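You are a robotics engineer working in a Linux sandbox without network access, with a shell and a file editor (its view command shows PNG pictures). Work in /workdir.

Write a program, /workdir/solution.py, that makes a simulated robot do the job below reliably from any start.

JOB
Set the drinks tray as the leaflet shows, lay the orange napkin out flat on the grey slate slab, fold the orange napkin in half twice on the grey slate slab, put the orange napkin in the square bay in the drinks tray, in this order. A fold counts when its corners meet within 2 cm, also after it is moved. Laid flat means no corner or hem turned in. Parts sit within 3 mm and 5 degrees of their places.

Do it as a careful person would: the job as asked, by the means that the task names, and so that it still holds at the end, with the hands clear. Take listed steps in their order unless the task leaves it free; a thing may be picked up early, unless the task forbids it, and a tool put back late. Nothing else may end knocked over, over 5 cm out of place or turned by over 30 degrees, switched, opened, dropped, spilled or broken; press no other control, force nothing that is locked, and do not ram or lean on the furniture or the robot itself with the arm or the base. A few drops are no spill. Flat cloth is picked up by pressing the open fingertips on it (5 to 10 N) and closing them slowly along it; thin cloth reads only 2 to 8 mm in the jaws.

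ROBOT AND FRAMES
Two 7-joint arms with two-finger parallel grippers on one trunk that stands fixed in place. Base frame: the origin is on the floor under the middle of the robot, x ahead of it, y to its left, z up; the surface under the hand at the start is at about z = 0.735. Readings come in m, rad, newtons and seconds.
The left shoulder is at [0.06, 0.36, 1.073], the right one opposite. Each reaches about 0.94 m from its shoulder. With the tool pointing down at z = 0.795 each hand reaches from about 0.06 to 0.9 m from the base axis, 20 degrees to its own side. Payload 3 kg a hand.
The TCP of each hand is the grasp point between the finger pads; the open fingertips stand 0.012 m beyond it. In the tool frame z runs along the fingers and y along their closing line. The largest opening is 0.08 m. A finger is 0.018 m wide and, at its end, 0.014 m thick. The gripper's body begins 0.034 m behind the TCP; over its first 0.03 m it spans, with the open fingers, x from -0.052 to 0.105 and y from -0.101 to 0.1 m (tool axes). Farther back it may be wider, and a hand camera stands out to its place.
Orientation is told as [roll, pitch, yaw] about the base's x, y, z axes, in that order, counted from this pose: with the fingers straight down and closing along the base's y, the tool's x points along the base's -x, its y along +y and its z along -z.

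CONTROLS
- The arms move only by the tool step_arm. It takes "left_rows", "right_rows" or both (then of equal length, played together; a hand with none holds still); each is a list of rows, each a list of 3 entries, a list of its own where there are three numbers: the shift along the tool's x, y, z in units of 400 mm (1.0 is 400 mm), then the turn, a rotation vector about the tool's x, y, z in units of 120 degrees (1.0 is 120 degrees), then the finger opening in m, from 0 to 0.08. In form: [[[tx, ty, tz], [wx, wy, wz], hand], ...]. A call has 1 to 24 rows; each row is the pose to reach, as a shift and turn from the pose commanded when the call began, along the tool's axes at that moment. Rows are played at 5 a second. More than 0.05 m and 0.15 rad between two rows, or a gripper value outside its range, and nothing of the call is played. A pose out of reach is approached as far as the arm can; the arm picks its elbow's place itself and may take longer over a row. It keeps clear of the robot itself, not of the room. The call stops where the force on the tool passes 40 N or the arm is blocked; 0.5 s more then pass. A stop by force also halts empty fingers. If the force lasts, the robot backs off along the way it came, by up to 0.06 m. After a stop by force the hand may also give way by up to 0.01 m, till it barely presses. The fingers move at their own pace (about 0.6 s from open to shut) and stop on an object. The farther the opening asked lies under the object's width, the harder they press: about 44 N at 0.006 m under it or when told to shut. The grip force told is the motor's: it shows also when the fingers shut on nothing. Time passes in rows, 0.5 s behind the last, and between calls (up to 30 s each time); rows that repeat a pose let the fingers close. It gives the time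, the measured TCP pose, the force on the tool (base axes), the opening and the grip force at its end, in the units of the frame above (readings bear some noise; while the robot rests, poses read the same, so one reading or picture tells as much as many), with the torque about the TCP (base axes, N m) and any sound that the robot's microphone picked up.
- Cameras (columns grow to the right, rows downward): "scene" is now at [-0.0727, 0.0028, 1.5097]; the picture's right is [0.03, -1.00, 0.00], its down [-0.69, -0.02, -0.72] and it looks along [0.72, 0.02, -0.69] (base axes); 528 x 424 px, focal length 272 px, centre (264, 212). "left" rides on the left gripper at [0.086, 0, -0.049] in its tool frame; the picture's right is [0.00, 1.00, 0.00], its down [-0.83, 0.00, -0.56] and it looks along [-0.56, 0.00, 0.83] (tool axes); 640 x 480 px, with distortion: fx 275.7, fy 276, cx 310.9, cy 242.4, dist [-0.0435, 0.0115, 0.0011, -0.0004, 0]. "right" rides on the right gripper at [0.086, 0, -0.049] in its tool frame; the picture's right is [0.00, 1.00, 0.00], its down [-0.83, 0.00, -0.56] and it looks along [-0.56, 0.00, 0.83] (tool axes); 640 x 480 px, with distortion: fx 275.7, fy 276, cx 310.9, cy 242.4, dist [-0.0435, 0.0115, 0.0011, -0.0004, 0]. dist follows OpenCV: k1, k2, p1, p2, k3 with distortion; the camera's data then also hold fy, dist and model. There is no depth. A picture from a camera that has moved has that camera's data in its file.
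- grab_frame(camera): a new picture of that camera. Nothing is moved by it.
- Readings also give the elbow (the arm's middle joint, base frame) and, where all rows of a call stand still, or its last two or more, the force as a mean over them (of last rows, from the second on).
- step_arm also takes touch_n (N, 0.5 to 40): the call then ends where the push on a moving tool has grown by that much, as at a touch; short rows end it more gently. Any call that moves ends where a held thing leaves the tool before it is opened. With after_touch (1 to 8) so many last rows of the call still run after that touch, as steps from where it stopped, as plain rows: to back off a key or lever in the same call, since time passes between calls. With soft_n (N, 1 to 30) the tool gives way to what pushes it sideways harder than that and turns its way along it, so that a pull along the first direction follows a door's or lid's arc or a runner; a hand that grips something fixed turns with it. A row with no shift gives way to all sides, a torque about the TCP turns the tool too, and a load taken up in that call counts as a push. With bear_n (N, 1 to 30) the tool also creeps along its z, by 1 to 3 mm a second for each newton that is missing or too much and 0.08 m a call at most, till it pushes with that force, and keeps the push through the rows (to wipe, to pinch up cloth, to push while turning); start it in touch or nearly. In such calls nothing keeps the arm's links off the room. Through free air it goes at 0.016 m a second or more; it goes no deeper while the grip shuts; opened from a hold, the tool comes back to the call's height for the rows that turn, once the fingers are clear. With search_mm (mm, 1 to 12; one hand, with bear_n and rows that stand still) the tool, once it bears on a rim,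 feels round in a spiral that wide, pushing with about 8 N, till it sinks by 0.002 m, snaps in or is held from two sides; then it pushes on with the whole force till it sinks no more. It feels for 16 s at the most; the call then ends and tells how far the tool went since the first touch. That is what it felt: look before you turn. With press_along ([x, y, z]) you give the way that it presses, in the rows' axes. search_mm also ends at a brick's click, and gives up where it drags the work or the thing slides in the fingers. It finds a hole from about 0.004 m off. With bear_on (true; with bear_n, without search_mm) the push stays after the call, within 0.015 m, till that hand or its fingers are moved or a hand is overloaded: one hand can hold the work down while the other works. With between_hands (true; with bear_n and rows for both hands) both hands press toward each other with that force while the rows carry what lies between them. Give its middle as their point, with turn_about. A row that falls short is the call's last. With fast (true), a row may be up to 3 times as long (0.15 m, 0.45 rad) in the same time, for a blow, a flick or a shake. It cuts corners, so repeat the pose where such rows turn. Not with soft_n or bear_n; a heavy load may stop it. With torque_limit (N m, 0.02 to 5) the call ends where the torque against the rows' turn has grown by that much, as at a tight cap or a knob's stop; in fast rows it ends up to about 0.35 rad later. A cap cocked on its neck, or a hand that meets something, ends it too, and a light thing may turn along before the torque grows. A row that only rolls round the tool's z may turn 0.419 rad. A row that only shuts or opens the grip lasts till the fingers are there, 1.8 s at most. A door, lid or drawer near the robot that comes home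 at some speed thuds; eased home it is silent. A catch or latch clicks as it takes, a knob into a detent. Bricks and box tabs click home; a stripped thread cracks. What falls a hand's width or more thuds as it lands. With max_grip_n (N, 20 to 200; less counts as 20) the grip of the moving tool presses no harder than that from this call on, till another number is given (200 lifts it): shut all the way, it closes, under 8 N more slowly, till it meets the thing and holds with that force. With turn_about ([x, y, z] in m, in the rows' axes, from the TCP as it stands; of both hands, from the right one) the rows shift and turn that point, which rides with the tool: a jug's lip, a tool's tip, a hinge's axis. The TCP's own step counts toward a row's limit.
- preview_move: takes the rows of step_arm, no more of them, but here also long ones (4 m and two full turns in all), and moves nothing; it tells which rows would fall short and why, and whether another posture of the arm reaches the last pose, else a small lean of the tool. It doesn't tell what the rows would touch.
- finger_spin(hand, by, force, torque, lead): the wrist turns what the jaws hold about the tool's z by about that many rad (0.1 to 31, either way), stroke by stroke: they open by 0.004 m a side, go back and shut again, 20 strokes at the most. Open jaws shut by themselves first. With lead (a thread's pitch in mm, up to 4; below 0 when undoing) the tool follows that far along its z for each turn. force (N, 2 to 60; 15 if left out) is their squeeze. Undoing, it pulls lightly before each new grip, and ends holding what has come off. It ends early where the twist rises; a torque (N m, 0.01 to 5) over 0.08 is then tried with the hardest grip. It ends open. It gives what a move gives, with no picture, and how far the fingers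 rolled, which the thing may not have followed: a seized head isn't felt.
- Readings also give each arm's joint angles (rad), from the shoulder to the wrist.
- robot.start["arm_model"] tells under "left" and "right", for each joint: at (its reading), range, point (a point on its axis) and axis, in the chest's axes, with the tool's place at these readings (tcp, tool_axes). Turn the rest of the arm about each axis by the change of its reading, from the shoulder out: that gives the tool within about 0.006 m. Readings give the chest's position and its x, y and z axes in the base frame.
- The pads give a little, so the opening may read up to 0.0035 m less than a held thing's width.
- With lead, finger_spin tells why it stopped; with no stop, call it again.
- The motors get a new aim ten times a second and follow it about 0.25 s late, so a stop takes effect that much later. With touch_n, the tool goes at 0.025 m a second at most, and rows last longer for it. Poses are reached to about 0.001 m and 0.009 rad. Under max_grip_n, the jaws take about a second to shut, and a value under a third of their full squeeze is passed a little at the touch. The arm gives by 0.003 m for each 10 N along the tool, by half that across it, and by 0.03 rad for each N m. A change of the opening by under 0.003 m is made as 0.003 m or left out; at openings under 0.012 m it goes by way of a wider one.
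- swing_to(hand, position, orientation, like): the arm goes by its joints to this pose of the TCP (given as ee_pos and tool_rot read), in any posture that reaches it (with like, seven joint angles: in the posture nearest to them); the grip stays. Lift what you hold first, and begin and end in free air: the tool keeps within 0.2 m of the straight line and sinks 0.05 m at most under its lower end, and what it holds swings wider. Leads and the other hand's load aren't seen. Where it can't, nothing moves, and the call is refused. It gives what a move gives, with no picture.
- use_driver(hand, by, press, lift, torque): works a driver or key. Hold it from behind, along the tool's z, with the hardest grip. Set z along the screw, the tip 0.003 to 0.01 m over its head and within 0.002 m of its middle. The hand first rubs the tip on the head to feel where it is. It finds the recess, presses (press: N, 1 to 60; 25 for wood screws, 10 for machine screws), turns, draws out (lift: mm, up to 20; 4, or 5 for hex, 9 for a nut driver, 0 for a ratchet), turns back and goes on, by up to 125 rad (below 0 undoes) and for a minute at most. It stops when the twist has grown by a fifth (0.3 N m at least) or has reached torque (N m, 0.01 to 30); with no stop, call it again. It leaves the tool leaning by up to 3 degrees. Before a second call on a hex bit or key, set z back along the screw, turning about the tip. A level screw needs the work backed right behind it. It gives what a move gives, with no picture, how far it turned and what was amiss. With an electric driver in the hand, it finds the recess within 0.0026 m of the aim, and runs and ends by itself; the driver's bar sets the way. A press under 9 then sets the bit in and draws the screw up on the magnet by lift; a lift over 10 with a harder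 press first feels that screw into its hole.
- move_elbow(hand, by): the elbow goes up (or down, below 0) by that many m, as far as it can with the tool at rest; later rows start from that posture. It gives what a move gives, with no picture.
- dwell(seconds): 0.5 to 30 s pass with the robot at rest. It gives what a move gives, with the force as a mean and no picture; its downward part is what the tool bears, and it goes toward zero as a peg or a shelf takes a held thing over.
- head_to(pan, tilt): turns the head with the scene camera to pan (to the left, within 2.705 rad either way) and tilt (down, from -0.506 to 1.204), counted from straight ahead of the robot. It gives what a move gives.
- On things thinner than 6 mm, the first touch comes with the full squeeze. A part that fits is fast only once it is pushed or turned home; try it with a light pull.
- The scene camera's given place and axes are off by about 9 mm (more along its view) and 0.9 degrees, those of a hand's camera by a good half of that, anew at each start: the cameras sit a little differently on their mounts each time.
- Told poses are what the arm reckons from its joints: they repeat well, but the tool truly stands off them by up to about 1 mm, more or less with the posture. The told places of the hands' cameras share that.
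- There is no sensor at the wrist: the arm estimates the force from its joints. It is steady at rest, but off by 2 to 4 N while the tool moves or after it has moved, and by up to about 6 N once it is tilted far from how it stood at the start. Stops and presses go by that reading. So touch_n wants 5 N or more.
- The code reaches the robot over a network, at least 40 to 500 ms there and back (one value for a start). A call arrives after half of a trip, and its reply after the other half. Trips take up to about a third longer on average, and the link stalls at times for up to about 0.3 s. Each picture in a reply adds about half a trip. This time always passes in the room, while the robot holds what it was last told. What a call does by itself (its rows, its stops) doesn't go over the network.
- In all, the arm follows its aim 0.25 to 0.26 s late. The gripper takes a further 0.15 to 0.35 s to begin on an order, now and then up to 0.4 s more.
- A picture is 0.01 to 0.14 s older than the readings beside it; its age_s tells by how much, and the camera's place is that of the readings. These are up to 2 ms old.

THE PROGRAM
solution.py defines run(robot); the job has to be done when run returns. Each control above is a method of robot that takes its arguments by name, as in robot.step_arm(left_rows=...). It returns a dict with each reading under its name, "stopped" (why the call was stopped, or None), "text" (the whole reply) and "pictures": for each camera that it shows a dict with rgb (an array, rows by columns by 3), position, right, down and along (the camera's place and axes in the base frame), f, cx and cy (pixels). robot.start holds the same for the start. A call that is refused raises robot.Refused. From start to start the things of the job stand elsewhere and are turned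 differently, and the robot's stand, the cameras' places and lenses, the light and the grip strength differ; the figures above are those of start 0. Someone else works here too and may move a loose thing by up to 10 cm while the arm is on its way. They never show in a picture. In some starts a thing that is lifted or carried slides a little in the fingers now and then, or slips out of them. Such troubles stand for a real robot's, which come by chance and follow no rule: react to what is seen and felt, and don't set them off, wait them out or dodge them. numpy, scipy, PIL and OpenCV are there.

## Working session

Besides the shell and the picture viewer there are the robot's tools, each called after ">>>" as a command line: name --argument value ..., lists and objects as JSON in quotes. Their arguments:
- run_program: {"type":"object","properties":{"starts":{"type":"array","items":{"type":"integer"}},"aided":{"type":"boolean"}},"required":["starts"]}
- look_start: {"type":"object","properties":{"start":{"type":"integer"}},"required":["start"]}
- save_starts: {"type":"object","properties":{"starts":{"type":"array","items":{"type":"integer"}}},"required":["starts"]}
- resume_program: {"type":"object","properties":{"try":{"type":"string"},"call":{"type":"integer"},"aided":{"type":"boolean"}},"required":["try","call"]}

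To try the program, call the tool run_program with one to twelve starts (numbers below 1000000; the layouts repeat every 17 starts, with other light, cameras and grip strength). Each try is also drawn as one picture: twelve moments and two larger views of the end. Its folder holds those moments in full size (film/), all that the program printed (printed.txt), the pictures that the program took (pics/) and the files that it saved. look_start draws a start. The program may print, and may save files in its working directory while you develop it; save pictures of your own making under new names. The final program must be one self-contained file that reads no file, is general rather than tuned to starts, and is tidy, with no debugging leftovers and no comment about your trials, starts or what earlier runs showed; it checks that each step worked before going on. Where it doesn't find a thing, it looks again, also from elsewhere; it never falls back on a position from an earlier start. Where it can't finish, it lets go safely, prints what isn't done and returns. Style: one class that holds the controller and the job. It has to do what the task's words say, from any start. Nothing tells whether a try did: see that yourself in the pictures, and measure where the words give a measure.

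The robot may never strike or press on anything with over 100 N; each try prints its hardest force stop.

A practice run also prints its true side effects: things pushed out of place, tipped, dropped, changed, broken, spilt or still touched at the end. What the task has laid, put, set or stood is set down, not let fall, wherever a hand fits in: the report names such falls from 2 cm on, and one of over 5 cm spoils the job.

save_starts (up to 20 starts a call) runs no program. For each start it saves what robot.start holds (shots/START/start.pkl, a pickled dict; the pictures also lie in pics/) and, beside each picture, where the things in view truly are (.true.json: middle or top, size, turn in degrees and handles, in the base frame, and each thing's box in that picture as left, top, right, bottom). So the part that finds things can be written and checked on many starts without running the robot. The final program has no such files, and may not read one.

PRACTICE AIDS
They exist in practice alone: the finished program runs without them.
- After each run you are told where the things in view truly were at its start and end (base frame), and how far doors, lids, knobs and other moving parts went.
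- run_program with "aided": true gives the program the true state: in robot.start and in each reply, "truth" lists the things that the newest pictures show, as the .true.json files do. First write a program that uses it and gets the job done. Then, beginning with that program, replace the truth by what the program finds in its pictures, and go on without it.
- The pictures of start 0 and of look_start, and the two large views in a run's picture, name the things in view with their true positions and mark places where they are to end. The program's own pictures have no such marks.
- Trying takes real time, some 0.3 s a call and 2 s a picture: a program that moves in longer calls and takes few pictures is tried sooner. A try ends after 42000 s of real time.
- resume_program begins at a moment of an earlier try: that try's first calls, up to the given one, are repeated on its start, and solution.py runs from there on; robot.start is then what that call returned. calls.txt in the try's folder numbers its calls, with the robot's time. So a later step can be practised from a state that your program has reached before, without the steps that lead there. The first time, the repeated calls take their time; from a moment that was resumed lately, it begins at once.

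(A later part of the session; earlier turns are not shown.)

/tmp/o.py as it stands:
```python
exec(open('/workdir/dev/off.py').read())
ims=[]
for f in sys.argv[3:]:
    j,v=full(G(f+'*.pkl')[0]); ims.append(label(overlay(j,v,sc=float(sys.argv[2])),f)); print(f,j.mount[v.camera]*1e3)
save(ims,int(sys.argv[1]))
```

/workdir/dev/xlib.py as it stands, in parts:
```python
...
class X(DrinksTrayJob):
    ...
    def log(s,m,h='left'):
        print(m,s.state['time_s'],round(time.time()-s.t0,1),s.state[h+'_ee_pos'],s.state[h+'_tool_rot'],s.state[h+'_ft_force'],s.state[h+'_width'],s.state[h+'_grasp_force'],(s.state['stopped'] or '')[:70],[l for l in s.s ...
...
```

>>> run_program --starts '[9,2,5,7,12,14]' --aided true

```text
start 9: the program ran to its end; ended at 514 s after 261 calls; force stops 1, the hardest at 40 N; side effects: none; picture: runs/008_start9/film.png
truly, at the start (base frame, m): walnut drinks tray middle [0.803, -0.017, 0.746], turned 87.0 degrees; walnut wine decanter middle [0.884, -0.361, 0.799], turned -11.0 degrees; amber glass stopper middle [0.697, -0.4, 0.753], turned -45.0 degrees; green liqueur glass middle [0.561, 0.101, 0.762], turned -4.0 degrees; green liqueur glass middle [0.64, 0.024, 0.762], turned -141.0 degrees; green liqueur glass middle [0.56, -0.046, 0.762], turned -86.0 degrees; green liqueur glass middle [0.599, -0.128, 0.762], turned 152.0 degrees; green liqueur glass middle [0.615, -0.254, 0.762], turned 70.0 degrees; green liqueur glass middle [0.554, -0.198, 0.762], turned -175.0 degrees; yellow olive pot middle [0.65, -0.333, 0.759], turned -87.0 degrees; yellow pot lid middle [0.566, -0.366, 0.75], turned 29.0 degrees; orange napkin middle [0.692, 0.366, 0.75], its own corners [[0.723, 0.416, 0.736], [0.732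, 0.325, 0.748], [0.63, 0.233, 0.736], [0.643, 0.466, 0.736]], 40% lying open; grey slate slab top [0.72, 0.313, 0.735], turned 0.0 degrees; square bay in the drinks tray top [0.798, -0.112, 0.743], turned 87.0 degrees; wooden stopper ring middle [0.738, -0.342, 0.743], turned -90.0 degrees
truly, at the end (base frame, m): walnut drinks tray middle [0.803, -0.017, 0.746], turned 87.0 degrees; walnut wine decanter middle [0.76, 0.021, 0.807], turned -10.0 degrees; amber glass stopper middle [0.759, 0.021, 0.874], turned -53.0 degrees; green liqueur glass middle [0.877, 0.14, 0.77], turned -3.0 degrees; green liqueur glass middle [0.744, 0.093, 0.77], turned -134.0 degrees; green liqueur glass middle [0.81, 0.089, 0.77], turned -71.0 degrees; green liqueur glass middle [0.811, 0.145, 0.77], turned 167.0 degrees; green liqueur glass middle [0.749, 0.149, 0.77], turned 145.0 degrees; green liqueur glass middle [0.872, 0.085, 0.77], turned -172.0 degrees; yellow olive pot middle [0.856, 0.017, 0.767], turned -80.0 degrees; yellow pot lid middle [0.857, 0.016, 0.799], turned -2.0 degrees; orange napkin middle [0.692, 0.366, 0.75], its own corners [[0.723, 0.416, 0.736], [0.732, 0.325, 0.748], [0.63, 0.233, 0.736], [0.643, 0.466, 0.736]], 40% lying open; grey slate slab top [0.72, 0.313, 0.735], turned 0.0 degrees; square bay in the drinks tray top [0.798, -0.112, 0.743], turned 87.0 degrees; green roof middle [0.645, 0.597, 0.759], turned -90.0 degrees; wooden stopper ring middle [0.738, -0.342, 0.743], turned -90.0 degrees

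start 2: the program ran to its end; ended at 644 s after 288 calls; force stops 1, the hardest at 44 N; side effects: none; picture: runs/008_start2/film.png
truly, at the start (base frame, m): walnut drinks tray middle [0.768, -0.121, 0.746], turned 89.0 degrees; walnut wine decanter middle [0.834, -0.383, 0.799], turned -37.0 degrees; amber glass stopper middle [0.655, -0.351, 0.753], turned 99.0 degrees; green liqueur glass middle [0.524, -0.009, 0.762], turned -158.0 degrees; green liqueur glass middle [0.607, -0.051, 0.762], turned -98.0 degrees; green liqueur glass middle [0.612, -0.175, 0.762], turned 101.0 degrees; green liqueur glass middle [0.569, 0.068, 0.762], turned -89.0 degrees; green liqueur glass middle [0.612, -0.257, 0.762], turned -163.0 degrees; green liqueur glass middle [0.525, -0.321, 0.762], turned -138.0 degrees; yellow olive pot middle [0.654, -0.425, 0.759], turned -81.0 degrees; yellow pot lid middle [0.567, -0.409, 0.75], turned -79.0 degrees; orange napkin middle [0.711, 0.222, 0.752], its own corners [[0.747, 0.256, 0.736], [0.753, 0.17, 0.764], [0.749, 0.187, 0.766], [0.68, 0.33, 0.736]], 30% lying open; grey slate slab top [0.72, 0.263, 0.735], turned 0.0 degrees; square bay in the drinks tray top [0.766, -0.216, 0.743], turned 89.0 degrees; wooden stopper ring middle [0.738, -0.392, 0.743], turned -90.0 degrees; leaflet middle [1.035, -0.1, 0.868], turned -87.0 degrees
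truly, at the end (base frame, m): walnut drinks tray middle [0.768, -0.121, 0.746], turned 89.0 degrees; walnut wine decanter middle [0.722, -0.086, 0.807], turned -14.0 degrees; amber glass stopper middle [0.722, -0.086, 0.874], turned 77.0 degrees; green liqueur glass middle [0.771, -0.015, 0.77], turned -149.0 degrees; green liqueur glass middle [0.771, 0.041, 0.77], turned -82.0 degrees; green liqueur glass middle [0.707, 0.043, 0.77], turned 63.0 degrees; green liqueur glass middle [0.835, 0.039, 0.77], turned -88.0 degrees; green liqueur glass middle [0.705, -0.015, 0.77], turned -147.0 degrees; green liqueur glass middle [0.834, -0.016, 0.77], turned -132.0 degrees; yellow olive pot middle [0.819, -0.088, 0.767], turned -69.0 degrees; yellow pot lid middle [0.82, -0.088, 0.799], turned 0.0 degrees; orange napkin middle [0.711, 0.222, 0.752], its own corners [[0.747, 0.256, 0.736], [0.753, 0.17, 0.764], [0.749, 0.187, 0.766], [0.68, 0.33, 0.736]], 30% lying open; grey slate slab top [0.72, 0.263, 0.735], turned 0.0 degrees; square bay in the drinks tray top [0.766, -0.216, 0.743], turned 89.0 degrees; green roof middle [0.645, 0.547, 0.759], turned -90.0 degrees; small round cheese middle [0.58, 0.692, 0.756], turned 120.0 degrees

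start 5: the program ran to its end; ended at 840 s after 375 calls; force stops 2, the hardest at 58 N; side effects: none; picture: runs/008_start5/film.png
truly, at the start (base frame, m): walnut drinks tray middle [0.797, 0.003, 0.746], turned 90.0 degrees; walnut wine decanter middle [0.843, -0.369, 0.799], turned 52.0 degrees; amber glass stopper middle [0.926, -0.279, 0.753], turned -37.0 degrees; green liqueur glass middle [0.557, 0.003, 0.762], turned -32.0 degrees; green liqueur glass middle [0.633, 0.037, 0.762], turned 76.0 degrees; green liqueur glass middle [0.766, -0.281, 0.762], turned 75.0 degrees; green liqueur glass middle [0.621, -0.059, 0.762], turned 174.0 degrees; green liqueur glass middle [0.601, -0.139, 0.762], turned -96.0 degrees; green liqueur glass middle [0.623, -0.248, 0.762], turned -113.0 degrees; yellow olive pot middle [0.664, -0.352, 0.759], turned -106.0 degrees; yellow pot lid middle [0.571, -0.369, 0.75], turned -63.0 degrees; orange napkin middle [0.715, 0.344, 0.754], its own corners [[0.753, 0.38, 0.736], [0.753, 0.28, 0.75], [0.736, 0.302, 0.783], [0.684, 0.44, 0.738]], 25% lying open; grey slate slab top [0.72, 0.313, 0.735], turned 0.0 degrees; square bay in the drinks tray top [0.798, -0.092, 0.743], turned 90.0 degrees; wooden stopper ring middle [0.738, -0.342, 0.743], turned -90.0 degrees
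truly, at the end (base frame, m): walnut drinks tray middle [0.796, 0.004, 0.746], turned 91.0 degrees; walnut wine decanter middle [0.717, 0.024, 0.787], turned 97.0 degrees; amber glass stopper middle [0.847, 0.057, 0.762], turned -157.0 degrees; green liqueur glass middle [0.894, 0.147, 0.774], turned -48.0 degrees; green liqueur glass middle [0.858, 0.167, 0.77], turned 66.0 degrees; green liqueur glass middle [0.729, 0.164, 0.77], turned 76.0 degrees; green liqueur glass middle [0.794, 0.167, 0.77], turned 168.0 degrees; green liqueur glass middle [0.794, 0.109, 0.77], turned -95.0 degrees; green liqueur glass middle [0.731, 0.11, 0.77], turned -113.0 degrees; yellow olive pot middle [0.848, 0.024, 0.782], turned -71.0 degrees; yellow pot lid middle [0.858, 0.096, 0.774], turned -13.0 degrees; orange napkin middle [0.715, 0.344, 0.754], its own corners [[0.753, 0.38, 0.736], [0.753, 0.28, 0.75], [0.736, 0.302, 0.783], [0.684, 0.44, 0.738]], 25% lying open; grey slate slab top [0.72, 0.313, 0.735], turned 0.0 degrees; square bay in the drinks tray top [0.797, -0.091, 0.743], turned 91.0 degrees; green roof middle [0.645, 0.597, 0.759], turned -90.0 degrees; wooden stopper ring middle [0.738, -0.342, 0.743], turned -90.0 degrees

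start 7: the program ran to its end; ended at 339 s after 148 calls; force stops 0; side effects: none; picture: runs/008_start7/film.png
truly, at the start (base frame, m): walnut drinks tray middle [0.796, -0.062, 0.746], turned -95.0 degrees; walnut wine decanter middle [0.809, -0.423, 0.799], turned 0.0 degrees; amber glass stopper middle [0.839, -0.353, 0.753], turned 96.0 degrees; green liqueur glass middle [0.626, -0.166, 0.762], turned 102.0 degrees; green liqueur glass middle [0.645, -0.313, 0.762], turned 56.0 degrees; green liqueur glass middle [0.619, 0.042, 0.762], turned -50.0 degrees; green liqueur glass middle [0.562, -0.064, 0.762], turned 146.0 degrees; green liqueur glass middle [0.558, -0.181, 0.762], turned -93.0 degrees; green liqueur glass middle [0.556, -0.262, 0.762], turned 139.0 degrees; yellow olive pot middle [0.721, -0.313, 0.759], turned -95.0 degrees; yellow pot lid middle [0.602, -0.403, 0.75], turned 170.0 degrees; orange napkin middle [0.685, 0.235, 0.756], its own corners [[0.687, 0.289, 0.736], [0.732, 0.204, 0.742], [0.737, 0.234, 0.766], [0.595, 0.302, 0.736]], 26% lying open; square bay in the drinks tray top [0.805, 0.033, 0.743], turned -95.0 degrees; wooden stopper ring middle [0.738, -0.392, 0.743], turned -90.0 degrees; green roof middle [0.645, 0.547, 0.759], turned -90.0 degrees; brass acorn cap middle [0.785, 0.465, 0.747], turned -90.0 degrees
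truly, at the end (base frame, m): walnut drinks tray middle [0.796, -0.062, 0.746], turned -95.0 degrees; walnut wine decanter middle [0.897, -0.428, 0.762], turned 85.0 degrees; amber glass stopper middle [0.839, -0.353, 0.753], turned 96.0 degrees; green liqueur glass middle [0.626, -0.166, 0.762], turned 102.0 degrees; green liqueur glass middle [0.645, -0.313, 0.762], turned 56.0 degrees; green liqueur glass middle [0.619, 0.042, 0.762], turned -50.0 degrees; green liqueur glass middle [0.562, -0.064, 0.762], turned 146.0 degrees; green liqueur glass middle [0.558, -0.181, 0.762], turned -93.0 degrees; green liqueur glass middle [0.556, -0.262, 0.762], turned 139.0 degrees; yellow olive pot middle [0.721, -0.313, 0.759], turned -95.0 degrees; yellow pot lid middle [0.602, -0.403, 0.75], turned 170.0 degrees; orange napkin middle [0.685, 0.235, 0.756], its own corners [[0.687, 0.289, 0.736], [0.732, 0.204, 0.742], [0.737, 0.234, 0.766], [0.595, 0.302, 0.736]], 26% lying open; grey slate slab top [0.72, 0.263, 0.735], turned 0.0 degrees; square bay in the drinks tray top [0.805, 0.033, 0.743], turned -95.0 degrees; green roof middle [0.645, 0.547, 0.759], turned -90.0 degrees; small round cheese middle [0.58, 0.692, 0.756], turned 120.0 degrees
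a decanter is not in its place

start 12: the program ran to its end; ended at 359 s after 204 calls; force stops 0; side effects: none; picture: runs/008_start12/film.png
truly, at the start (base frame, m): walnut drinks tray middle [0.757, -0.132, 0.746], turned -91.0 degrees; walnut wine decanter middle [0.906, -0.432, 0.799], turned -146.0 degrees; amber glass stopper middle [0.808, -0.366, 0.754], turned -91.0 degrees; green liqueur glass middle [0.605, -0.034, 0.762], turned -47.0 degrees; green liqueur glass middle [0.536, -0.023, 0.762], turned 109.0 degrees; green liqueur glass middle [0.569, -0.122, 0.762], turned -4.0 degrees; green liqueur glass middle [0.565, -0.214, 0.762], turned 117.0 degrees; green liqueur glass middle [0.606, -0.292, 0.762], turned -87.0 degrees; green liqueur glass middle [0.655, -0.38, 0.762], turned -109.0 degrees; yellow olive pot middle [0.652, -0.459, 0.759], turned -99.0 degrees; yellow pot lid middle [0.569, -0.412, 0.75], turned -89.0 degrees; orange napkin middle [0.728, 0.174, 0.75], its own corners [[0.736, 0.236, 0.736], [0.811, 0.16, 0.736], [0.711, 0.05, 0.759], [0.628, 0.253, 0.736]], 42% lying open; grey slate slab top [0.72, 0.213, 0.735], turned 0.0 degrees; square bay in the drinks tray top [0.759, -0.037, 0.743], turned -91.0 degrees; brass acorn cap middle [0.785, 0.415, 0.747], turned -90.0 degrees; green roof middle [0.645, 0.497, 0.759], turned -90.0 degrees
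truly, at the end (base frame, m): walnut drinks tray middle [0.757, -0.132, 0.746], turned -91.0 degrees; walnut wine decanter middle [0.803, -0.169, 0.807], turned -146.0 degrees; amber glass stopper middle [0.803, -0.17, 0.879], turned -68.0 degrees; green liqueur glass middle [0.69, -0.293, 0.77], turned -48.0 degrees; green liqueur glass middle [0.754, -0.295, 0.77], turned 107.0 degrees; green liqueur glass middle [0.753, -0.239, 0.77], turned 12.0 degrees; green liqueur glass middle [0.819, -0.239, 0.77], turned 109.0 degrees; green liqueur glass middle [0.69, -0.237, 0.77], turned -87.0 degrees; green liqueur glass middle [0.817, -0.296, 0.77], turned -100.0 degrees; yellow olive pot middle [0.707, -0.167, 0.767], turned -107.0 degrees; yellow pot lid middle [0.707, -0.168, 0.799], turned -93.0 degrees; orange napkin middle [0.728, 0.174, 0.75], its own corners [[0.736, 0.236, 0.736], [0.811, 0.16, 0.736], [0.711, 0.05, 0.759], [0.628, 0.253, 0.736]], 42% lying open; grey slate slab top [0.72, 0.213, 0.735], turned 0.0 degrees; square bay in the drinks tray top [0.759, -0.037, 0.743], turned -91.0 degrees; green roof middle [0.645, 0.497, 0.759], turned -90.0 degrees; small round cheese middle [0.58, 0.642, 0.756], turned 120.0 degrees

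start 14: the program ran to its end; ended at 466 s after 241 calls; force stops 0; side effects: none; picture: runs/008_start14/film.png
truly, at the start (base frame, m): walnut drinks tray middle [0.793, -0.068, 0.746], turned -86.0 degrees; walnut wine decanter middle [0.918, -0.332, 0.799], turned 164.0 degrees; amber glass stopper middle [0.844, -0.331, 0.753], turned 90.0 degrees; green liqueur glass middle [0.604, 0.103, 0.762], turned -145.0 degrees; green liqueur glass middle [0.636, -0.005, 0.762], turned 97.0 degrees; green liqueur glass middle [0.538, 0.013, 0.762], turned 127.0 degrees; green liqueur glass middle [0.634, -0.094, 0.762], turned 107.0 degrees; green liqueur glass middle [0.577, -0.184, 0.762], turned 81.0 degrees; green liqueur glass middle [0.563, -0.09, 0.762], turned -43.0 degrees; yellow olive pot middle [0.655, -0.33, 0.759], turned -96.0 degrees; yellow pot lid middle [0.566, -0.291, 0.75], turned -46.0 degrees; orange napkin middle [0.68, 0.356, 0.753], its own corners [[0.709, 0.403, 0.736], [0.736, 0.315, 0.746], [0.737, 0.331, 0.743], [0.625, 0.449, 0.736]], 27% lying open; grey slate slab top [0.72, 0.313, 0.735], turned 0.0 degrees; square bay in the drinks tray top [0.786, 0.026, 0.743], turned -86.0 degrees; wooden stopper ring middle [0.738, -0.342, 0.743], turned -90.0 degrees
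truly, at the end (base frame, m): walnut drinks tray middle [0.793, -0.068, 0.746], turned -86.0 degrees; walnut wine decanter middle [0.841, -0.102, 0.807], turned 165.0 degrees; amber glass stopper middle [0.842, -0.102, 0.875], turned 102.0 degrees; green liqueur glass middle [0.869, -0.226, 0.77], turned -137.0 degrees; green liqueur glass middle [0.741, -0.234, 0.77], turned 126.0 degrees; green liqueur glass middle [0.737, -0.18, 0.77], turned 60.0 degrees; green liqueur glass middle [0.804, -0.23, 0.77], turned 115.0 degrees; green liqueur glass middle [0.865, -0.169, 0.77], turned 81.0 degrees; green liqueur glass middle [0.8, -0.175, 0.77], turned -21.0 degrees; yellow olive pot middle [0.745, -0.109, 0.767], turned -98.0 degrees; yellow pot lid middle [0.745, -0.109, 0.799], turned -38.0 degrees; orange napkin middle [0.68, 0.356, 0.753], its own corners [[0.709, 0.403, 0.736], [0.736, 0.315, 0.746], [0.737, 0.331, 0.743], [0.625, 0.449, 0.736]], 27% lying open; grey slate slab top [0.72, 0.313, 0.735], turned 0.0 degrees; square bay in the drinks tray top [0.786, 0.026, 0.743], turned -86.0 degrees; green roof middle [0.645, 0.597, 0.759], turned -90.0 degrees; wooden stopper ring middle [0.738, -0.342, 0.743], turned -90.0 degrees
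```

```bash
cd /workdir; cat > dev/lg.sh <<'E'
#!/bin/bash
# unusual lines of a run's log
for r in "$@"; do echo "== $r"; grep -v "changed by as\|^   tray\|^   fit\|take True\|^PLAN.*merit [1-9][0-9]\.[0-9].*\]  [0-9]\|put True \[ *-\?[012]\.[0-9]\? \+-\?[012]\.[0-9]\? \+-\?[012]\.[0-9]\? *\]" runs/$r/log.txt | sed 's/stopped in row/row/; s/ hand out of reach, approached as far as the arm can//' | cut -c1-${W:-215}; done
E
chmod +x dev/lg.sh; dev/lg.sh 008_start7 008_start9 008_start2 008_start14 008_start12; dev/lg.sh 008_start5 | head -24
```

```text
== 008_start7
SURVEY 68.9 [ 0.7957 -0.0609 -1.6622] pot(0.72,-0.31)0.69 lid(0.60,-0.40)0.77 gla(0.56,-0.06)0.76 gla(0.56,-0.26)0.74 gla(0.63,-0.17)0.73 gla(0.56,-0.18)0.71 gla(0.64,-0.31)0.68 gla(0.62,0.04)0.59 dec(0.81,-0.42)0.5
  !right [ -29.7 -307.    14.4] 88.0 82.5 [0.8087, -0.408, 0.904] [0.004, 0.178, 2.901] [-0.7, -1.0, 1.1] 0.0 28.7 row 4 (right hand): the held thing left the tool; the comma []
 put False [-60.8 327.1  45. ] 88.0 82.5 [0.8087, -0.408, 0.904] [0.004, 0.178, 2.901] [-0.7, -1.0, 1.1] 0.0 28.7 row 4 (right hand): the held thing left the tool; the comma []
SURVEY 143.7 [ 0.7955 -0.0609 -1.662 ] pot(0.72,-0.31)0.67 lid(0.60,-0.40)0.74 gla(0.56,-0.26)0.76 gla(0.56,-0.06)0.72 gla(0.63,-0.17)0.71 gla(0.56,-0.18)0.70 gla(0.64,-0.31)0.68 gla(0.62,0.04)0.60 sto(0.84,-0.35)0.
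SURVEY 205.4 [ 0.7958 -0.0606 -1.6624] pot(0.72,-0.31)0.71 lid(0.60,-0.40)0.80 gla(0.56,-0.26)0.75 gla(0.63,-0.16)0.72 gla(0.56,-0.06)0.71 gla(0.56,-0.18)0.70 gla(0.64,-0.31)0.69 gla(0.62,0.04)0.58 sto(0.84,-0.35)0.
SURVEY 265.6 [ 0.796  -0.0606 -1.6627] pot(0.72,-0.31)0.72 lid(0.60,-0.40)0.74 gla(0.56,-0.26)0.74 gla(0.56,-0.06)0.73 gla(0.63,-0.16)0.72 gla(0.56,-0.18)0.72 gla(0.65,-0.31)0.69 gla(0.62,0.04)0.58 sto(0.84,-0.35)0.
SURVEY 325.9 [ 0.7959 -0.0609 -1.6625] pot(0.72,-0.31)0.69 lid(0.60,-0.40)0.75 gla(0.56,-0.26)0.75 gla(0.56,-0.06)0.74 gla(0.63,-0.17)0.72 gla(0.56,-0.18)0.72 gla(0.65,-0.31)0.71 gla(0.62,0.04)0.59 sto(0.84,-0.35)0.
== 008_start9
SURVEY 74.5 [ 0.8038 -0.017   1.5115] pot(0.65,-0.33)0.72 lid(0.57,-0.37)0.60 gla(0.64,0.02)0.73 gla(0.56,-0.05)0.72 gla(0.55,-0.20)0.71 gla(0.62,-0.25)0.70 gla(0.60,-0.13)0.68 gla(0.56,0.10)0.62 dec(0.89,-0.36)0.45
PLAN pot right merit -0.6 [  32. -180. -165.] [ 0.6512 -0.3329  0.735 ] [0.8561 0.0156 0.744 ]  132.6
  !right [-2.2  0.9 -9.5] 170.7 187.1 [0.8552, 0.0184, 0.8091] [-0.044, 0.466, -2.868] [0.8, 1.5, -1.6] 0.0558 31.9 row 3 (right hand): it sank and bears again, or is held fro ['right: row 3 (row 3: the arm is stret
 put True [ 0.  -0.1 -4.9] 173.8 192.7 [0.8556, 0.0185, 0.849] [-0.042, 0.469, -2.866] [-1.3, 1.5, -2.2] 0.0638 0.2  []
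PLAN lid right merit 10.3 [ 5. 60. 68.] [ 0.5666 -0.3663  0.735 ] [0.65  0.12  0.735] RELAY 173.8
 take False 227.1 245.1 [0.6498, 0.1189, 0.7967] [0.007, 0.398, 2.759] [0.2, 1.6, 0.5] 0.0333 0.0  []
SURVEY 285.8 [ 0.8037 -0.0169  1.5115] dec(0.76,0.02)0.00 sto(0.76,0.02)0.00 pot(0.86,0.02)0.00 lid(0.63,0.18)0.67 gla(0.64,0.02)0.72 gla(0.56,-0.05)0.71 gla(0.60,-0.13)0.69 gla(0.55,-0.20)0.67 gla(0.56,0.10)0.67 gl
  !left [  2.4  -1.4 -13.2] 328.8 336.4 [0.857, 0.0144, 0.8192] [-0.009, 0.401, 2.611] [0.8, 1.5, 1.3] 0.0165 29.8 row 3 (left hand): it sank and bears again, or is held from []
  !left [-0.2  0.1  0. ] 379.6 389.6 [0.5633, 0.0995, 0.7846] [0.009, -0.349, -0.918] [0.2, 1.3, 1.8] 0.0372 13.5 row 3 (left hand): the force on the tool passed its limit a []
== 008_start2
  !left [-10.2   7.8  20.6] 21.4 17.4 [0.6698, -0.1162, 0.9706] [-0.004, 0.15, 0.0] [0.5, -0.1, 0.3] 0.08 0.0  ['left: row 9 (row 9: the arm is stretched; short by 0.007 m and 0.0 rad)']
SURVEY 78.5 [ 0.7683 -0.121   1.5486] pot(0.66,-0.42)0.72 lid(0.57,-0.41)0.65 gla(0.57,0.07)0.77 gla(0.53,-0.32)0.77 gla(0.61,-0.26)0.75 gla(0.61,-0.05)0.72 gla(0.52,-0.01)0.70 gla(0.61,-0.17)0.65 dec(0.84,-0.38)0.6
  !right [-142.6 -293.9   44.9] 161.9 156.4 [0.6765, -0.3802, 0.8678] [0.003, 0.122, 2.908] [-0.3, 0.0, -0.6] 0.0 26.7 row 6 (right hand): the held thing left the tool; the comma []
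 put False [139.9 332.6   9.1] 161.9 156.4 [0.6765, -0.3802, 0.8678] [0.003, 0.122, 2.908] [-0.3, 0.0, -0.6] 0.0 26.7 row 6 (right hand): the held thing left the tool; the comma []
  !left [-14.7  11.1  23. ] 177.2 166.3 [0.6653, -0.1201, 0.973] [0.002, 0.15, 0.002] [-1.1, 0.1, 1.6] 0.08 0.0  ['left: row 9 (row 9: the arm is stretched; short by 0.011 m and 0.0 rad)']
SURVEY 225.2 [ 0.7685 -0.1209  1.5483] dec(0.72,-0.08)0.00 sto(0.72,-0.08)0.00 pot(0.68,-0.42)0.70 lid(0.57,-0.41)0.70 gla(0.53,-0.32)0.74 gla(0.57,0.07)0.73 gla(0.61,-0.26)0.73 gla(0.61,-0.05)0.71 gla(0.52,-0.01)0.
  !right [-251.4 -323.2   44.7] 274.7 252.8 [0.5681, -0.4098, 0.8878] [0.004, 0.135, 2.743] [0.4, 0.2, -0.2] 0.0071 0.0 row 6 (right hand): the held thing left the tool; the comma []
 put False [275.3 315.4  50.8] 274.7 252.8 [0.5681, -0.4098, 0.8878] [0.004, 0.135, 2.743] [0.4, 0.2, -0.2] 0.0071 0.0 row 6 (right hand): the held thing left the tool; the comma []
  !left [-14.9  11.   24. ] 289.5 262.8 [0.6651, -0.1205, 0.974] [0.002, 0.148, 0.0] [-1.5, -0.9, -0.1] 0.08 0.0  ['left: row 9 (row 9: the arm is stretched; short by 0.012 m and 0.0 rad)']
SURVEY 337.8 [ 0.7689 -0.1211  1.5475] dec(0.72,-0.08)0.00 sto(0.72,-0.08)0.00 pot(0.82,-0.09)0.00 lid(0.54,-0.40)0.76 gla(0.53,-0.32)0.74 gla(0.57,0.07)0.70 gla(0.61,-0.26)0.69 gla(0.61,-0.05)0.69 gla(0.52,-0.01)0.
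PLAN glass left merit 9.3 [ 22. 172. 172.] [ 0.5259 -0.321   0.735 ] [ 0.8347 -0.0174  0.744 ]  370.2
  !left [  3.4  -0.5 195.9] 415.1 392.0 [0.5293, -0.3215, 1.0146] [0.06, 0.382, 3.021] [-0.9, 2.8, 2.7] 0.0529 0.1 row 3 (right hand): the force on the tool passed its limit  []
== 008_start14
SURVEY 76.3 [ 0.7932 -0.0701 -1.4995] pot(0.66,-0.33)0.65 lid(0.57,-0.29)0.65 gla(0.64,-0.00)0.80 gla(0.60,0.10)0.77 gla(0.54,0.01)0.76 gla(0.56,-0.09)0.75 gla(0.58,-0.18)0.72 gla(0.63,-0.09)0.68 dec(0.92,-0.33)0.48
  !right [-2.  -0.6 -4. ] 148.0 148.5 [0.8415, -0.1026, 0.8884] [-0.002, 0.227, 3.141] [3.8, -1.9, 6.4] 0.0281 26.3  []
  !right [ -70.2 -171.     0.5] 171.3 168.8 [0.6759, -0.2796, 0.8228] [0.002, -0.042, 0.785] [0.2, -0.1, 0.3] 0.0 21.1 row 5 (right hand): the held thing left the tool; the comma []
 put False [ 91.4 222.6   9.1] 171.3 168.8 [0.6759, -0.2796, 0.8228] [0.002, -0.042, 0.785] [0.2, -0.1, 0.3] 0.0 21.1 row 5 (right hand): the held thing left the tool; the comma []
SURVEY 229.9 [ 0.7933 -0.0701 -1.4995] dec(0.84,-0.10)0.00 sto(0.84,-0.10)0.00 pot(0.66,-0.33)0.64 lid(0.57,-0.29)0.64 gla(0.56,-0.09)0.79 gla(0.64,-0.00)0.78 gla(0.60,0.10)0.76 gla(0.54,0.01)0.73 gla(0.58,-0.18)0.7
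== 008_start12
  !left [-10.2   7.1  20. ] 19.8 17.6 [0.6698, -0.1169, 0.97] [-0.003, 0.148, -0.002] [0.3, -0.2, 0.1] 0.0801 0.0  ['left: row 9 (row 9: the arm is stretched; short by 0.006 m and 0.0 rad)']
SURVEY 74.0 [ 0.7563 -0.1327 -1.5898] pot(0.65,-0.46)0.84 lid(0.57,-0.41)0.82 gla(0.57,-0.12)0.81 gla(0.56,-0.22)0.78 gla(0.54,-0.02)0.78 gla(0.60,-0.04)0.74 gla(0.65,-0.38)0.72 gla(0.61,-0.29)0.68 dec(0.91,-0.43)0.
 put True [-1.2 -1.1 -3.3] 138.7 142.1 [0.8021, -0.1703, 0.9324] [0.002, 0.222, 1.572] [-0.1, 0.4, -0.8] 0.0369 0.1  []
== 008_start5
SURVEY 73.0 [0.7966 0.0027 1.5768] pot(0.66,-0.35)0.71 lid(0.57,-0.37)0.65 gla(0.56,0.00)0.76 gla(0.62,-0.25)0.75 gla(0.63,0.04)0.71 gla(0.60,-0.14)0.71 gla(0.62,-0.06)0.69 gla(0.77,-0.28)0.57 dec(0.84,-0.37)0.49 st
  !right [-2.   2.5 -1.1] 117.6 118.6 [0.7516, 0.0412, 0.8675] [0.002, 0.155, 2.948] [-5.3, -2.9, 7.6] 0.0257 35.4  []
 put True [56.4 -5.7 17. ] 121.5 124.1 [0.7519, 0.0426, 0.9032] [0.0, 0.155, 2.946] [1.3, 2.4, -0.9] 0.0355 0.0  []
 put True [-98.6 -17.6 113.7] 147.6 149.5 [0.7497, 0.0393, 0.9254] [-0.001, 0.485, 3.14] [-1.2, 0.9, -2.0] 0.0367 0.0  []
PLAN pot right merit 3.2 [ 0. 53. 90.] [ 0.6638 -0.353   0.735 ] [0.57  0.1   0.735] RELAY 147.6
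PLAN pot left merit 5.2 [ 18. 158. 158.] [0.57  0.1   0.735] [0.8464 0.0391 0.744 ]  182.0
  !left [-2.8 -0.1  0.1] 241.7 259.4 [0.8483, 0.0363, 0.8184] [-0.004, 0.34, 2.758] [3.1, -3.3, 6.4] 0.0558 37.1  []
 put True [  4.1  15.6 -14.9] 245.6 265.3 [0.8473, 0.0378, 0.8533] [0.002, 0.334, 2.768] [0.4, -0.3, -1.2] 0.0638 0.1  []
PLAN lid right merit 11.9 [ 7. 60. 82.] [ 0.5707 -0.3698  0.735 ] [0.63  0.13  0.735] RELAY 245.6
  !left [ 3.8 -1.4 16.8] 316.8 332.1 [0.8497, 0.0389, 0.8421] [0.018, 0.288, 2.618] [0.4, -0.3, -0.2] 0.0168 34.9 row 1 (left hand): the force on the tool passed its limit a []
  !left [-4.4  0.7 -2.3] 335.7 356.8 [0.8464, 0.041, 0.8393] [0.024, 0.293, 2.604] [2.5, -0.9, 8.4] 0.0167 34.6  []
 put True [-11.9 -56.1  25.8] 339.4 362.5 [0.846, 0.0404, 0.8738] [0.017, 0.286, 2.594] [1.5, -1.1, -0.2] 0.0247 0.0  []
  !left [ 2.5 -0.7  7.6] 360.6 385.3 [0.8633, 0.1095, 0.8169] [0.009, 0.44, -2.482] [1.9, 0.6, 5.0] 0.0333 37.1 row 1 (left hand): the force on the tool passed its limit a []
  !left [-1.  -4.7 -0.9] 380.3 411.1 [0.8614, 0.1054, 0.8163] [0.007, 0.436, -2.48] [6.6, -1.3, 8.9] 0.0333 36.7  []
 put True [-32.3 -37.7  -2.9] 384.5 416.4 [0.8594, 0.1051, 0.8502] [-0.007, 0.434, -2.487] [0.6, 0.0, 2.0] 0.0452 0.2  []
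SURVEY 446.9 [0.7966 0.0026 1.5771] dec(0.75,0.04)0.00 sto(0.75,0.04)0.00 pot(0.85,0.04)0.00 lid(0.85,0.04)0.00 gla(0.86,0.11)0.00 gla(0.62,-0.25)0.78 gla(0.60,-0.14)0.72 gla(0.63,0.04)0.65 gla(0.62,-0.06)0.62 gla(0
SURVEY 518.5 [0.7965 0.0021 1.5769] dec(0.75,0.04)0.00 sto(0.75,0.04)0.00 pot(0.85,0.04)0.00 lid(0.85,0.04)0.00 gla(0.86,0.11)0.00 gla(0.62,-0.25)0.76 gla(0.60,-0.14)0.71 gla(0.63,0.04)0.68 gla(0.62,-0.06)0.64 gla(0
SURVEY 590.1 [0.7964 0.0019 1.5763] dec(0.75,0.04)0.00 sto(0.75,0.04)0.00 pot(0.85,0.04)0.00 lid(0.85,0.04)0.00 gla(0.86,0.11)0.00 gla(0.62,-0.25)0.75 gla(0.60,-0.14)0.72 gla(0.63,0.04)0.71 gla(0.62,-0.06)0.64 gla(0
  !left [-3.9  3.3 -6.7] 669.2 675.8 [0.7927, 0.1114, 0.7888] [-0.01, -0.033, -2.051] [-1.7, -1.5, 7.8] 0.0348 36.9  []
 take False 678.5 686.6 [0.6207, -0.0606, 0.8179] [-0.005, -0.044, -1.18] [0.0, -0.6, 0.2] 0.0529 0.0  []
SURVEY 730.4 [0.794  0.0012 1.582 ] dec(0.75,0.04)0.00 sto(0.75,0.04)0.00 pot(0.84,0.04)0.00 lid(0.84,0.04)0.00 gla(0.86,0.11)0.00 gla(0.86,0.16)0.00 gla(0.79,0.11)0.00 gla(0.62,-0.25)0.78 gla(0.62,0.01)0.75 gla(0.7
 put True [-0.7 -3.1  1.1] 802.0 801.6 [0.7319, 0.1075, 0.833] [-0.007, 0.408, 2.745] [-1.3, 1.9, -0.1] 0.0449 0.0  []
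```

```bash
cd /workdir
grep -n "fit\|PLAN" runs/008_start5/log.txt | cut -c1-150 | head -60; python3 /tmp/o.py 3 0.7 008_start5/018 008_start5/019 008_start5/020 008_start5/021 008_start12/025 008_start12/026 >/dev/null
```

```text
8:PLAN decanter right merit 17.7 [  5. 135. 165.] [ 0.8425 -0.3692  0.735 ] [0.7504 0.0384 0.744 ]  73.0
9:   fit 16 decanter [-0.5  0.1  0. ] [0. 0. 0.] q 0.82 err [-1.  -0.1 -0. ]
10:   fit 17 decanter [0.1 0.1 0. ] [0. 0. 0.] q 0.77 err [-0.9  0.  -0. ]
11:   fit 18 decanter [-0.3  0.2  0. ] [0. 0. 0.] q 0.76 err [-1.2  0.2 -0. ]
13:   fit 19 decanter [-9.3  2.5 -2.1] [ 3.4 -0.9 -0.1] q 0.49 err [-6.7  1.5 -2. ]
17:   fit 20 decanter [12.5 -2.4  1.4] [-3.2  0.6 -0.1] q 0.64 err [-2.5 -0.3 -1.2]
19:PLAN stopper right merit 11.1 [  28. -180. -180.] [ 0.9252 -0.2796  0.735 ] [0.7504 0.0383 0.857 ]  121.5
20:   fit 22 stopper [-0.4 -0.   0. ] [0. 0. 0.] q 0.95 err [-1.2 -0.7  0.6]
21:   fit 23 stopper [ 0.  -0.1  0. ] [0. 0. 0.] q 0.92 err [-1.1 -0.8  0.6]
22:   fit 24 stopper [ 0.1 -1.1  0. ] [0. 0. 0.] q 0.90 err [-1.  -0.9 -0.4]
24:   fit 25 stopper [0.8 0.  0. ] [-2.3 -0.  -0. ] q 0.90 err [-0.9 -0.9 -0.1]
26:   fit 25 decanter [ 1.1 -2.   0. ] [0. 0. 0.] q 0.41 err [57.5 -7.5 17. ]
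27:   fit 26 stopper [-1.5  0.  -1. ] [ 2.8 -0.  -0.1] q 0.86 err [-1.3 -0.7 -1. ]
29:PLAN pot right merit 3.2 [ 0. 53. 90.] [ 0.6638 -0.353   0.735 ] [0.57  0.1   0.735] RELAY 147.6
30:   fit 28 pot [-0.2  0.2  0. ] [0. 0. 0.] q 0.99 err [-0.4 -0.8  0.1]
31:   fit 29 pot [-0.2 -0.   0. ] [0. 0. 0.] q 0.99 err [-0.6 -0.8  0.1]
32:   fit 30 pot [-0.7  0.2  0. ] [0. 0. 0.] q 0.92 err [-1.3 -0.7  0.1]
34:   fit 31 pot [-0.   0.5  0.3] [-0.   0.1  0. ] q 0.89 err [-0.6 -1.1  0.1]
36:   fit 32 pot [-0.   1.  -0.1] [-0.   0.1  0. ] q 0.54 err [ 0.3  0.2 -0.1]
38:PLAN pot left merit 5.2 [ 18. 158. 158.] [0.57  0.1   0.735] [0.8464 0.0391 0.744 ]  182.0
39:   fit 34 pot [ 0.5 -0.   0. ] [0. 0. 0.] q 0.98 err [ 0.5 -1.   0.1]
40:   fit 35 pot [-0.3 -0.4  0. ] [0. 0. 0.] q 0.96 err [ 0.2 -1.4  0.1]
41:   fit 36 pot [-0.5 -1.6  0. ] [0. 0. 0.] q 0.91 err [-0.3 -1.   0.1]
43:   fit 37 pot [-0.   0.   0.6] [-0.  0. -0.] q 0.92 err [ 0.7 -1.7  0. ]
47:   fit 38 pot [-4.4  1.7  3.1] [ 5.2 -2.1 -0.1] q 0.52 err [-0.4 -1.9 -0.2]
49:PLAN lid right merit 11.9 [ 7. 60. 82.] [ 0.5707 -0.3698  0.735 ] [0.63  0.13  0.735] RELAY 245.6
50:   fit 40 lid [-0.   0.5  0. ] [0. 0. 0.] q 0.98 err [-0.3 -0.3  0.6]
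51:   fit 41 lid [-0.5 -0.3  0. ] [0. 0. 0.] q 0.96 err [-0.9 -0.6  0.6]
52:   fit 42 lid [-0.4  0.1  0. ] [0. 0. 0.] q 0.93 err [-0.2 -0.4 -0.4]
54:   fit 43 lid [ 0.4  3.  -2.8] [-0.4 -2.9 -0.1] q 0.50 err [ 0.2  1.4 -2.4]
56:   fit 44 lid [-0.3 -1.9  2.7] [ 0.4  2.9 -0.1] q 0.90 err [-0.2  0.2  0.6]
58:PLAN lid left merit 13.9 [ 20. 150. 150.] [0.63  0.13  0.735] [0.8471 0.0386 0.7862]  284.6
59:   fit 46 lid [ 0.1 -1.6  0. ] [0. 0. 0.] q 0.95 err [-0.9 -0.6  0.6]
60:   fit 47 lid [ 0.  -0.1  0. ] [0. 0. 0.] q 0.76 err [-0.9 -0.7  0.6]
61:   fit 48 lid [-0.2 -0.5  0. ] [0. 0. 0.] q 0.69 err [-0.1 -1.2 -0.4]
63:   fit 49 lid [ 3.3 -1.9  2.4] [-3.8  2.2 -0.2] q 0.47 err [ 1.  -1.1  1.4]
65:   fit 49 pot [-1.8 -2.7  0. ] [0. 0. 0.] q 0.10 err [  1.3  13.2 -14.9]
69:   fit 50 lid [-0.7  0.4 -0.4] [-1.1  0.7 -0. ] q 0.64 err [-0.3  0.8  0.5]
71:PLAN glass left merit 13.7 [  25. -150. -142.] [0.5565 0.0023 0.735 ] [0.8606 0.109  0.744 ]  339.4
72:   fit 52 glass [0.4 0.5 0. ] [0. 0. 0.] q 0.87 err [-0.  -0.2  0.1]
73:   fit 53 glass [ 0.2 -0.1  0. ] [0. 0. 0.] q 0.84 err [ 0.2 -0.3  0.1]
74:   fit 54 glass [ 0.2 -0.9  0. ] [0. 0. 0.] q 0.79 err [ 0.4 -1.2  0.1]
76:   fit 55 glass [-0.6 -0.4  1.5] [-0.1 -0.1 -0. ] q 0.77 err [ 0.2 -1.5 -0.3]
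81:   fit 56 glass [-5.5 -4.2  3.6] [ 3.3  2.6 -0.1] q 0.20 err [ -4.5  -4.6 -17.3]
83:PLAN glass left merit 15.1 [-12. -53. -60.] [0.6325 0.036  0.735 ] [0.8603 0.1653 0.744 ]  384.5
84:   fit 58 glass [ 2.4 -1.   0. ] [0. 0. 0.] q 0.69 err [ 0.9 -2.  -0.9]
94:PLAN glass left merit 15.2 [-12. -53. -60.] [0.6319 0.036  0.735 ] [0.8596 0.165  0.744 ]  446.9
95:   fit 70 glass [ 1.3 -1.1  0. ] [0. 0. 0.] q 0.86 err [ 1.2 -2.1  0.1]
105:PLAN glass left merit 15.1 [-12. -53. -60.] [0.6315 0.0357 0.735 ] [0.8595 0.1645 0.744 ]  518.5
106:   fit 82 glass [ 2.4 -0.9  0. ] [0. 0. 0.] q 0.78 err [ 0.9 -1.2  0.1]
116:PLAN glass left merit 15.1 [-12. -53. -60.] [0.6308 0.036  0.735 ] [0.8595 0.1643 0.744 ]  590.1
117:   fit 94 glass [ 1.  -0.7  0. ] [0. 0. 0.] q 0.86 err [ 0.8 -1.7  0.1]
118:   fit 95 glass [ 0.9 -0.8  0. ] [0. 0. 0.] q 0.79 err [ 1.7 -2.5  0.1]
119:   fit 96 glass [-0.3  0.   0. ] [0. 0. 0.] q 0.71 err [ 1.4 -2.5  0.1]
121:   fit 97 glass [-0.4  0.7  0.1] [ 0.2 -0.3 -0. ] q 0.67 err [ 1.  -1.9  0.6]
124:   fit 98 glass [-2.5  4.4  2.2] [ 2.  -3.5 -0.2] q 0.41 err [-1.2 -0.5  2.3]
126:PLAN glass left merit 16.2 [  -2. -105. -120.] [ 0.6005 -0.1409  0.735 ] [0.7968 0.1081 0.744 ]  626.0
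127:   fit 100 glass [0.3 0.1 0. ] [0. 0. 0.] q 0.82 err [-0.2 -1.8  0.1]
128:   fit 101 glass [-0.2 -0.6  0. ] [0. 0. 0.] q 0.87 err [-0.4 -2.5  0.1]
129:   fit 102 glass [ 0.3 -0.7  0. ] [0. 0. 0.] q 0.77 err [-0.1 -2.1  0.1]
```

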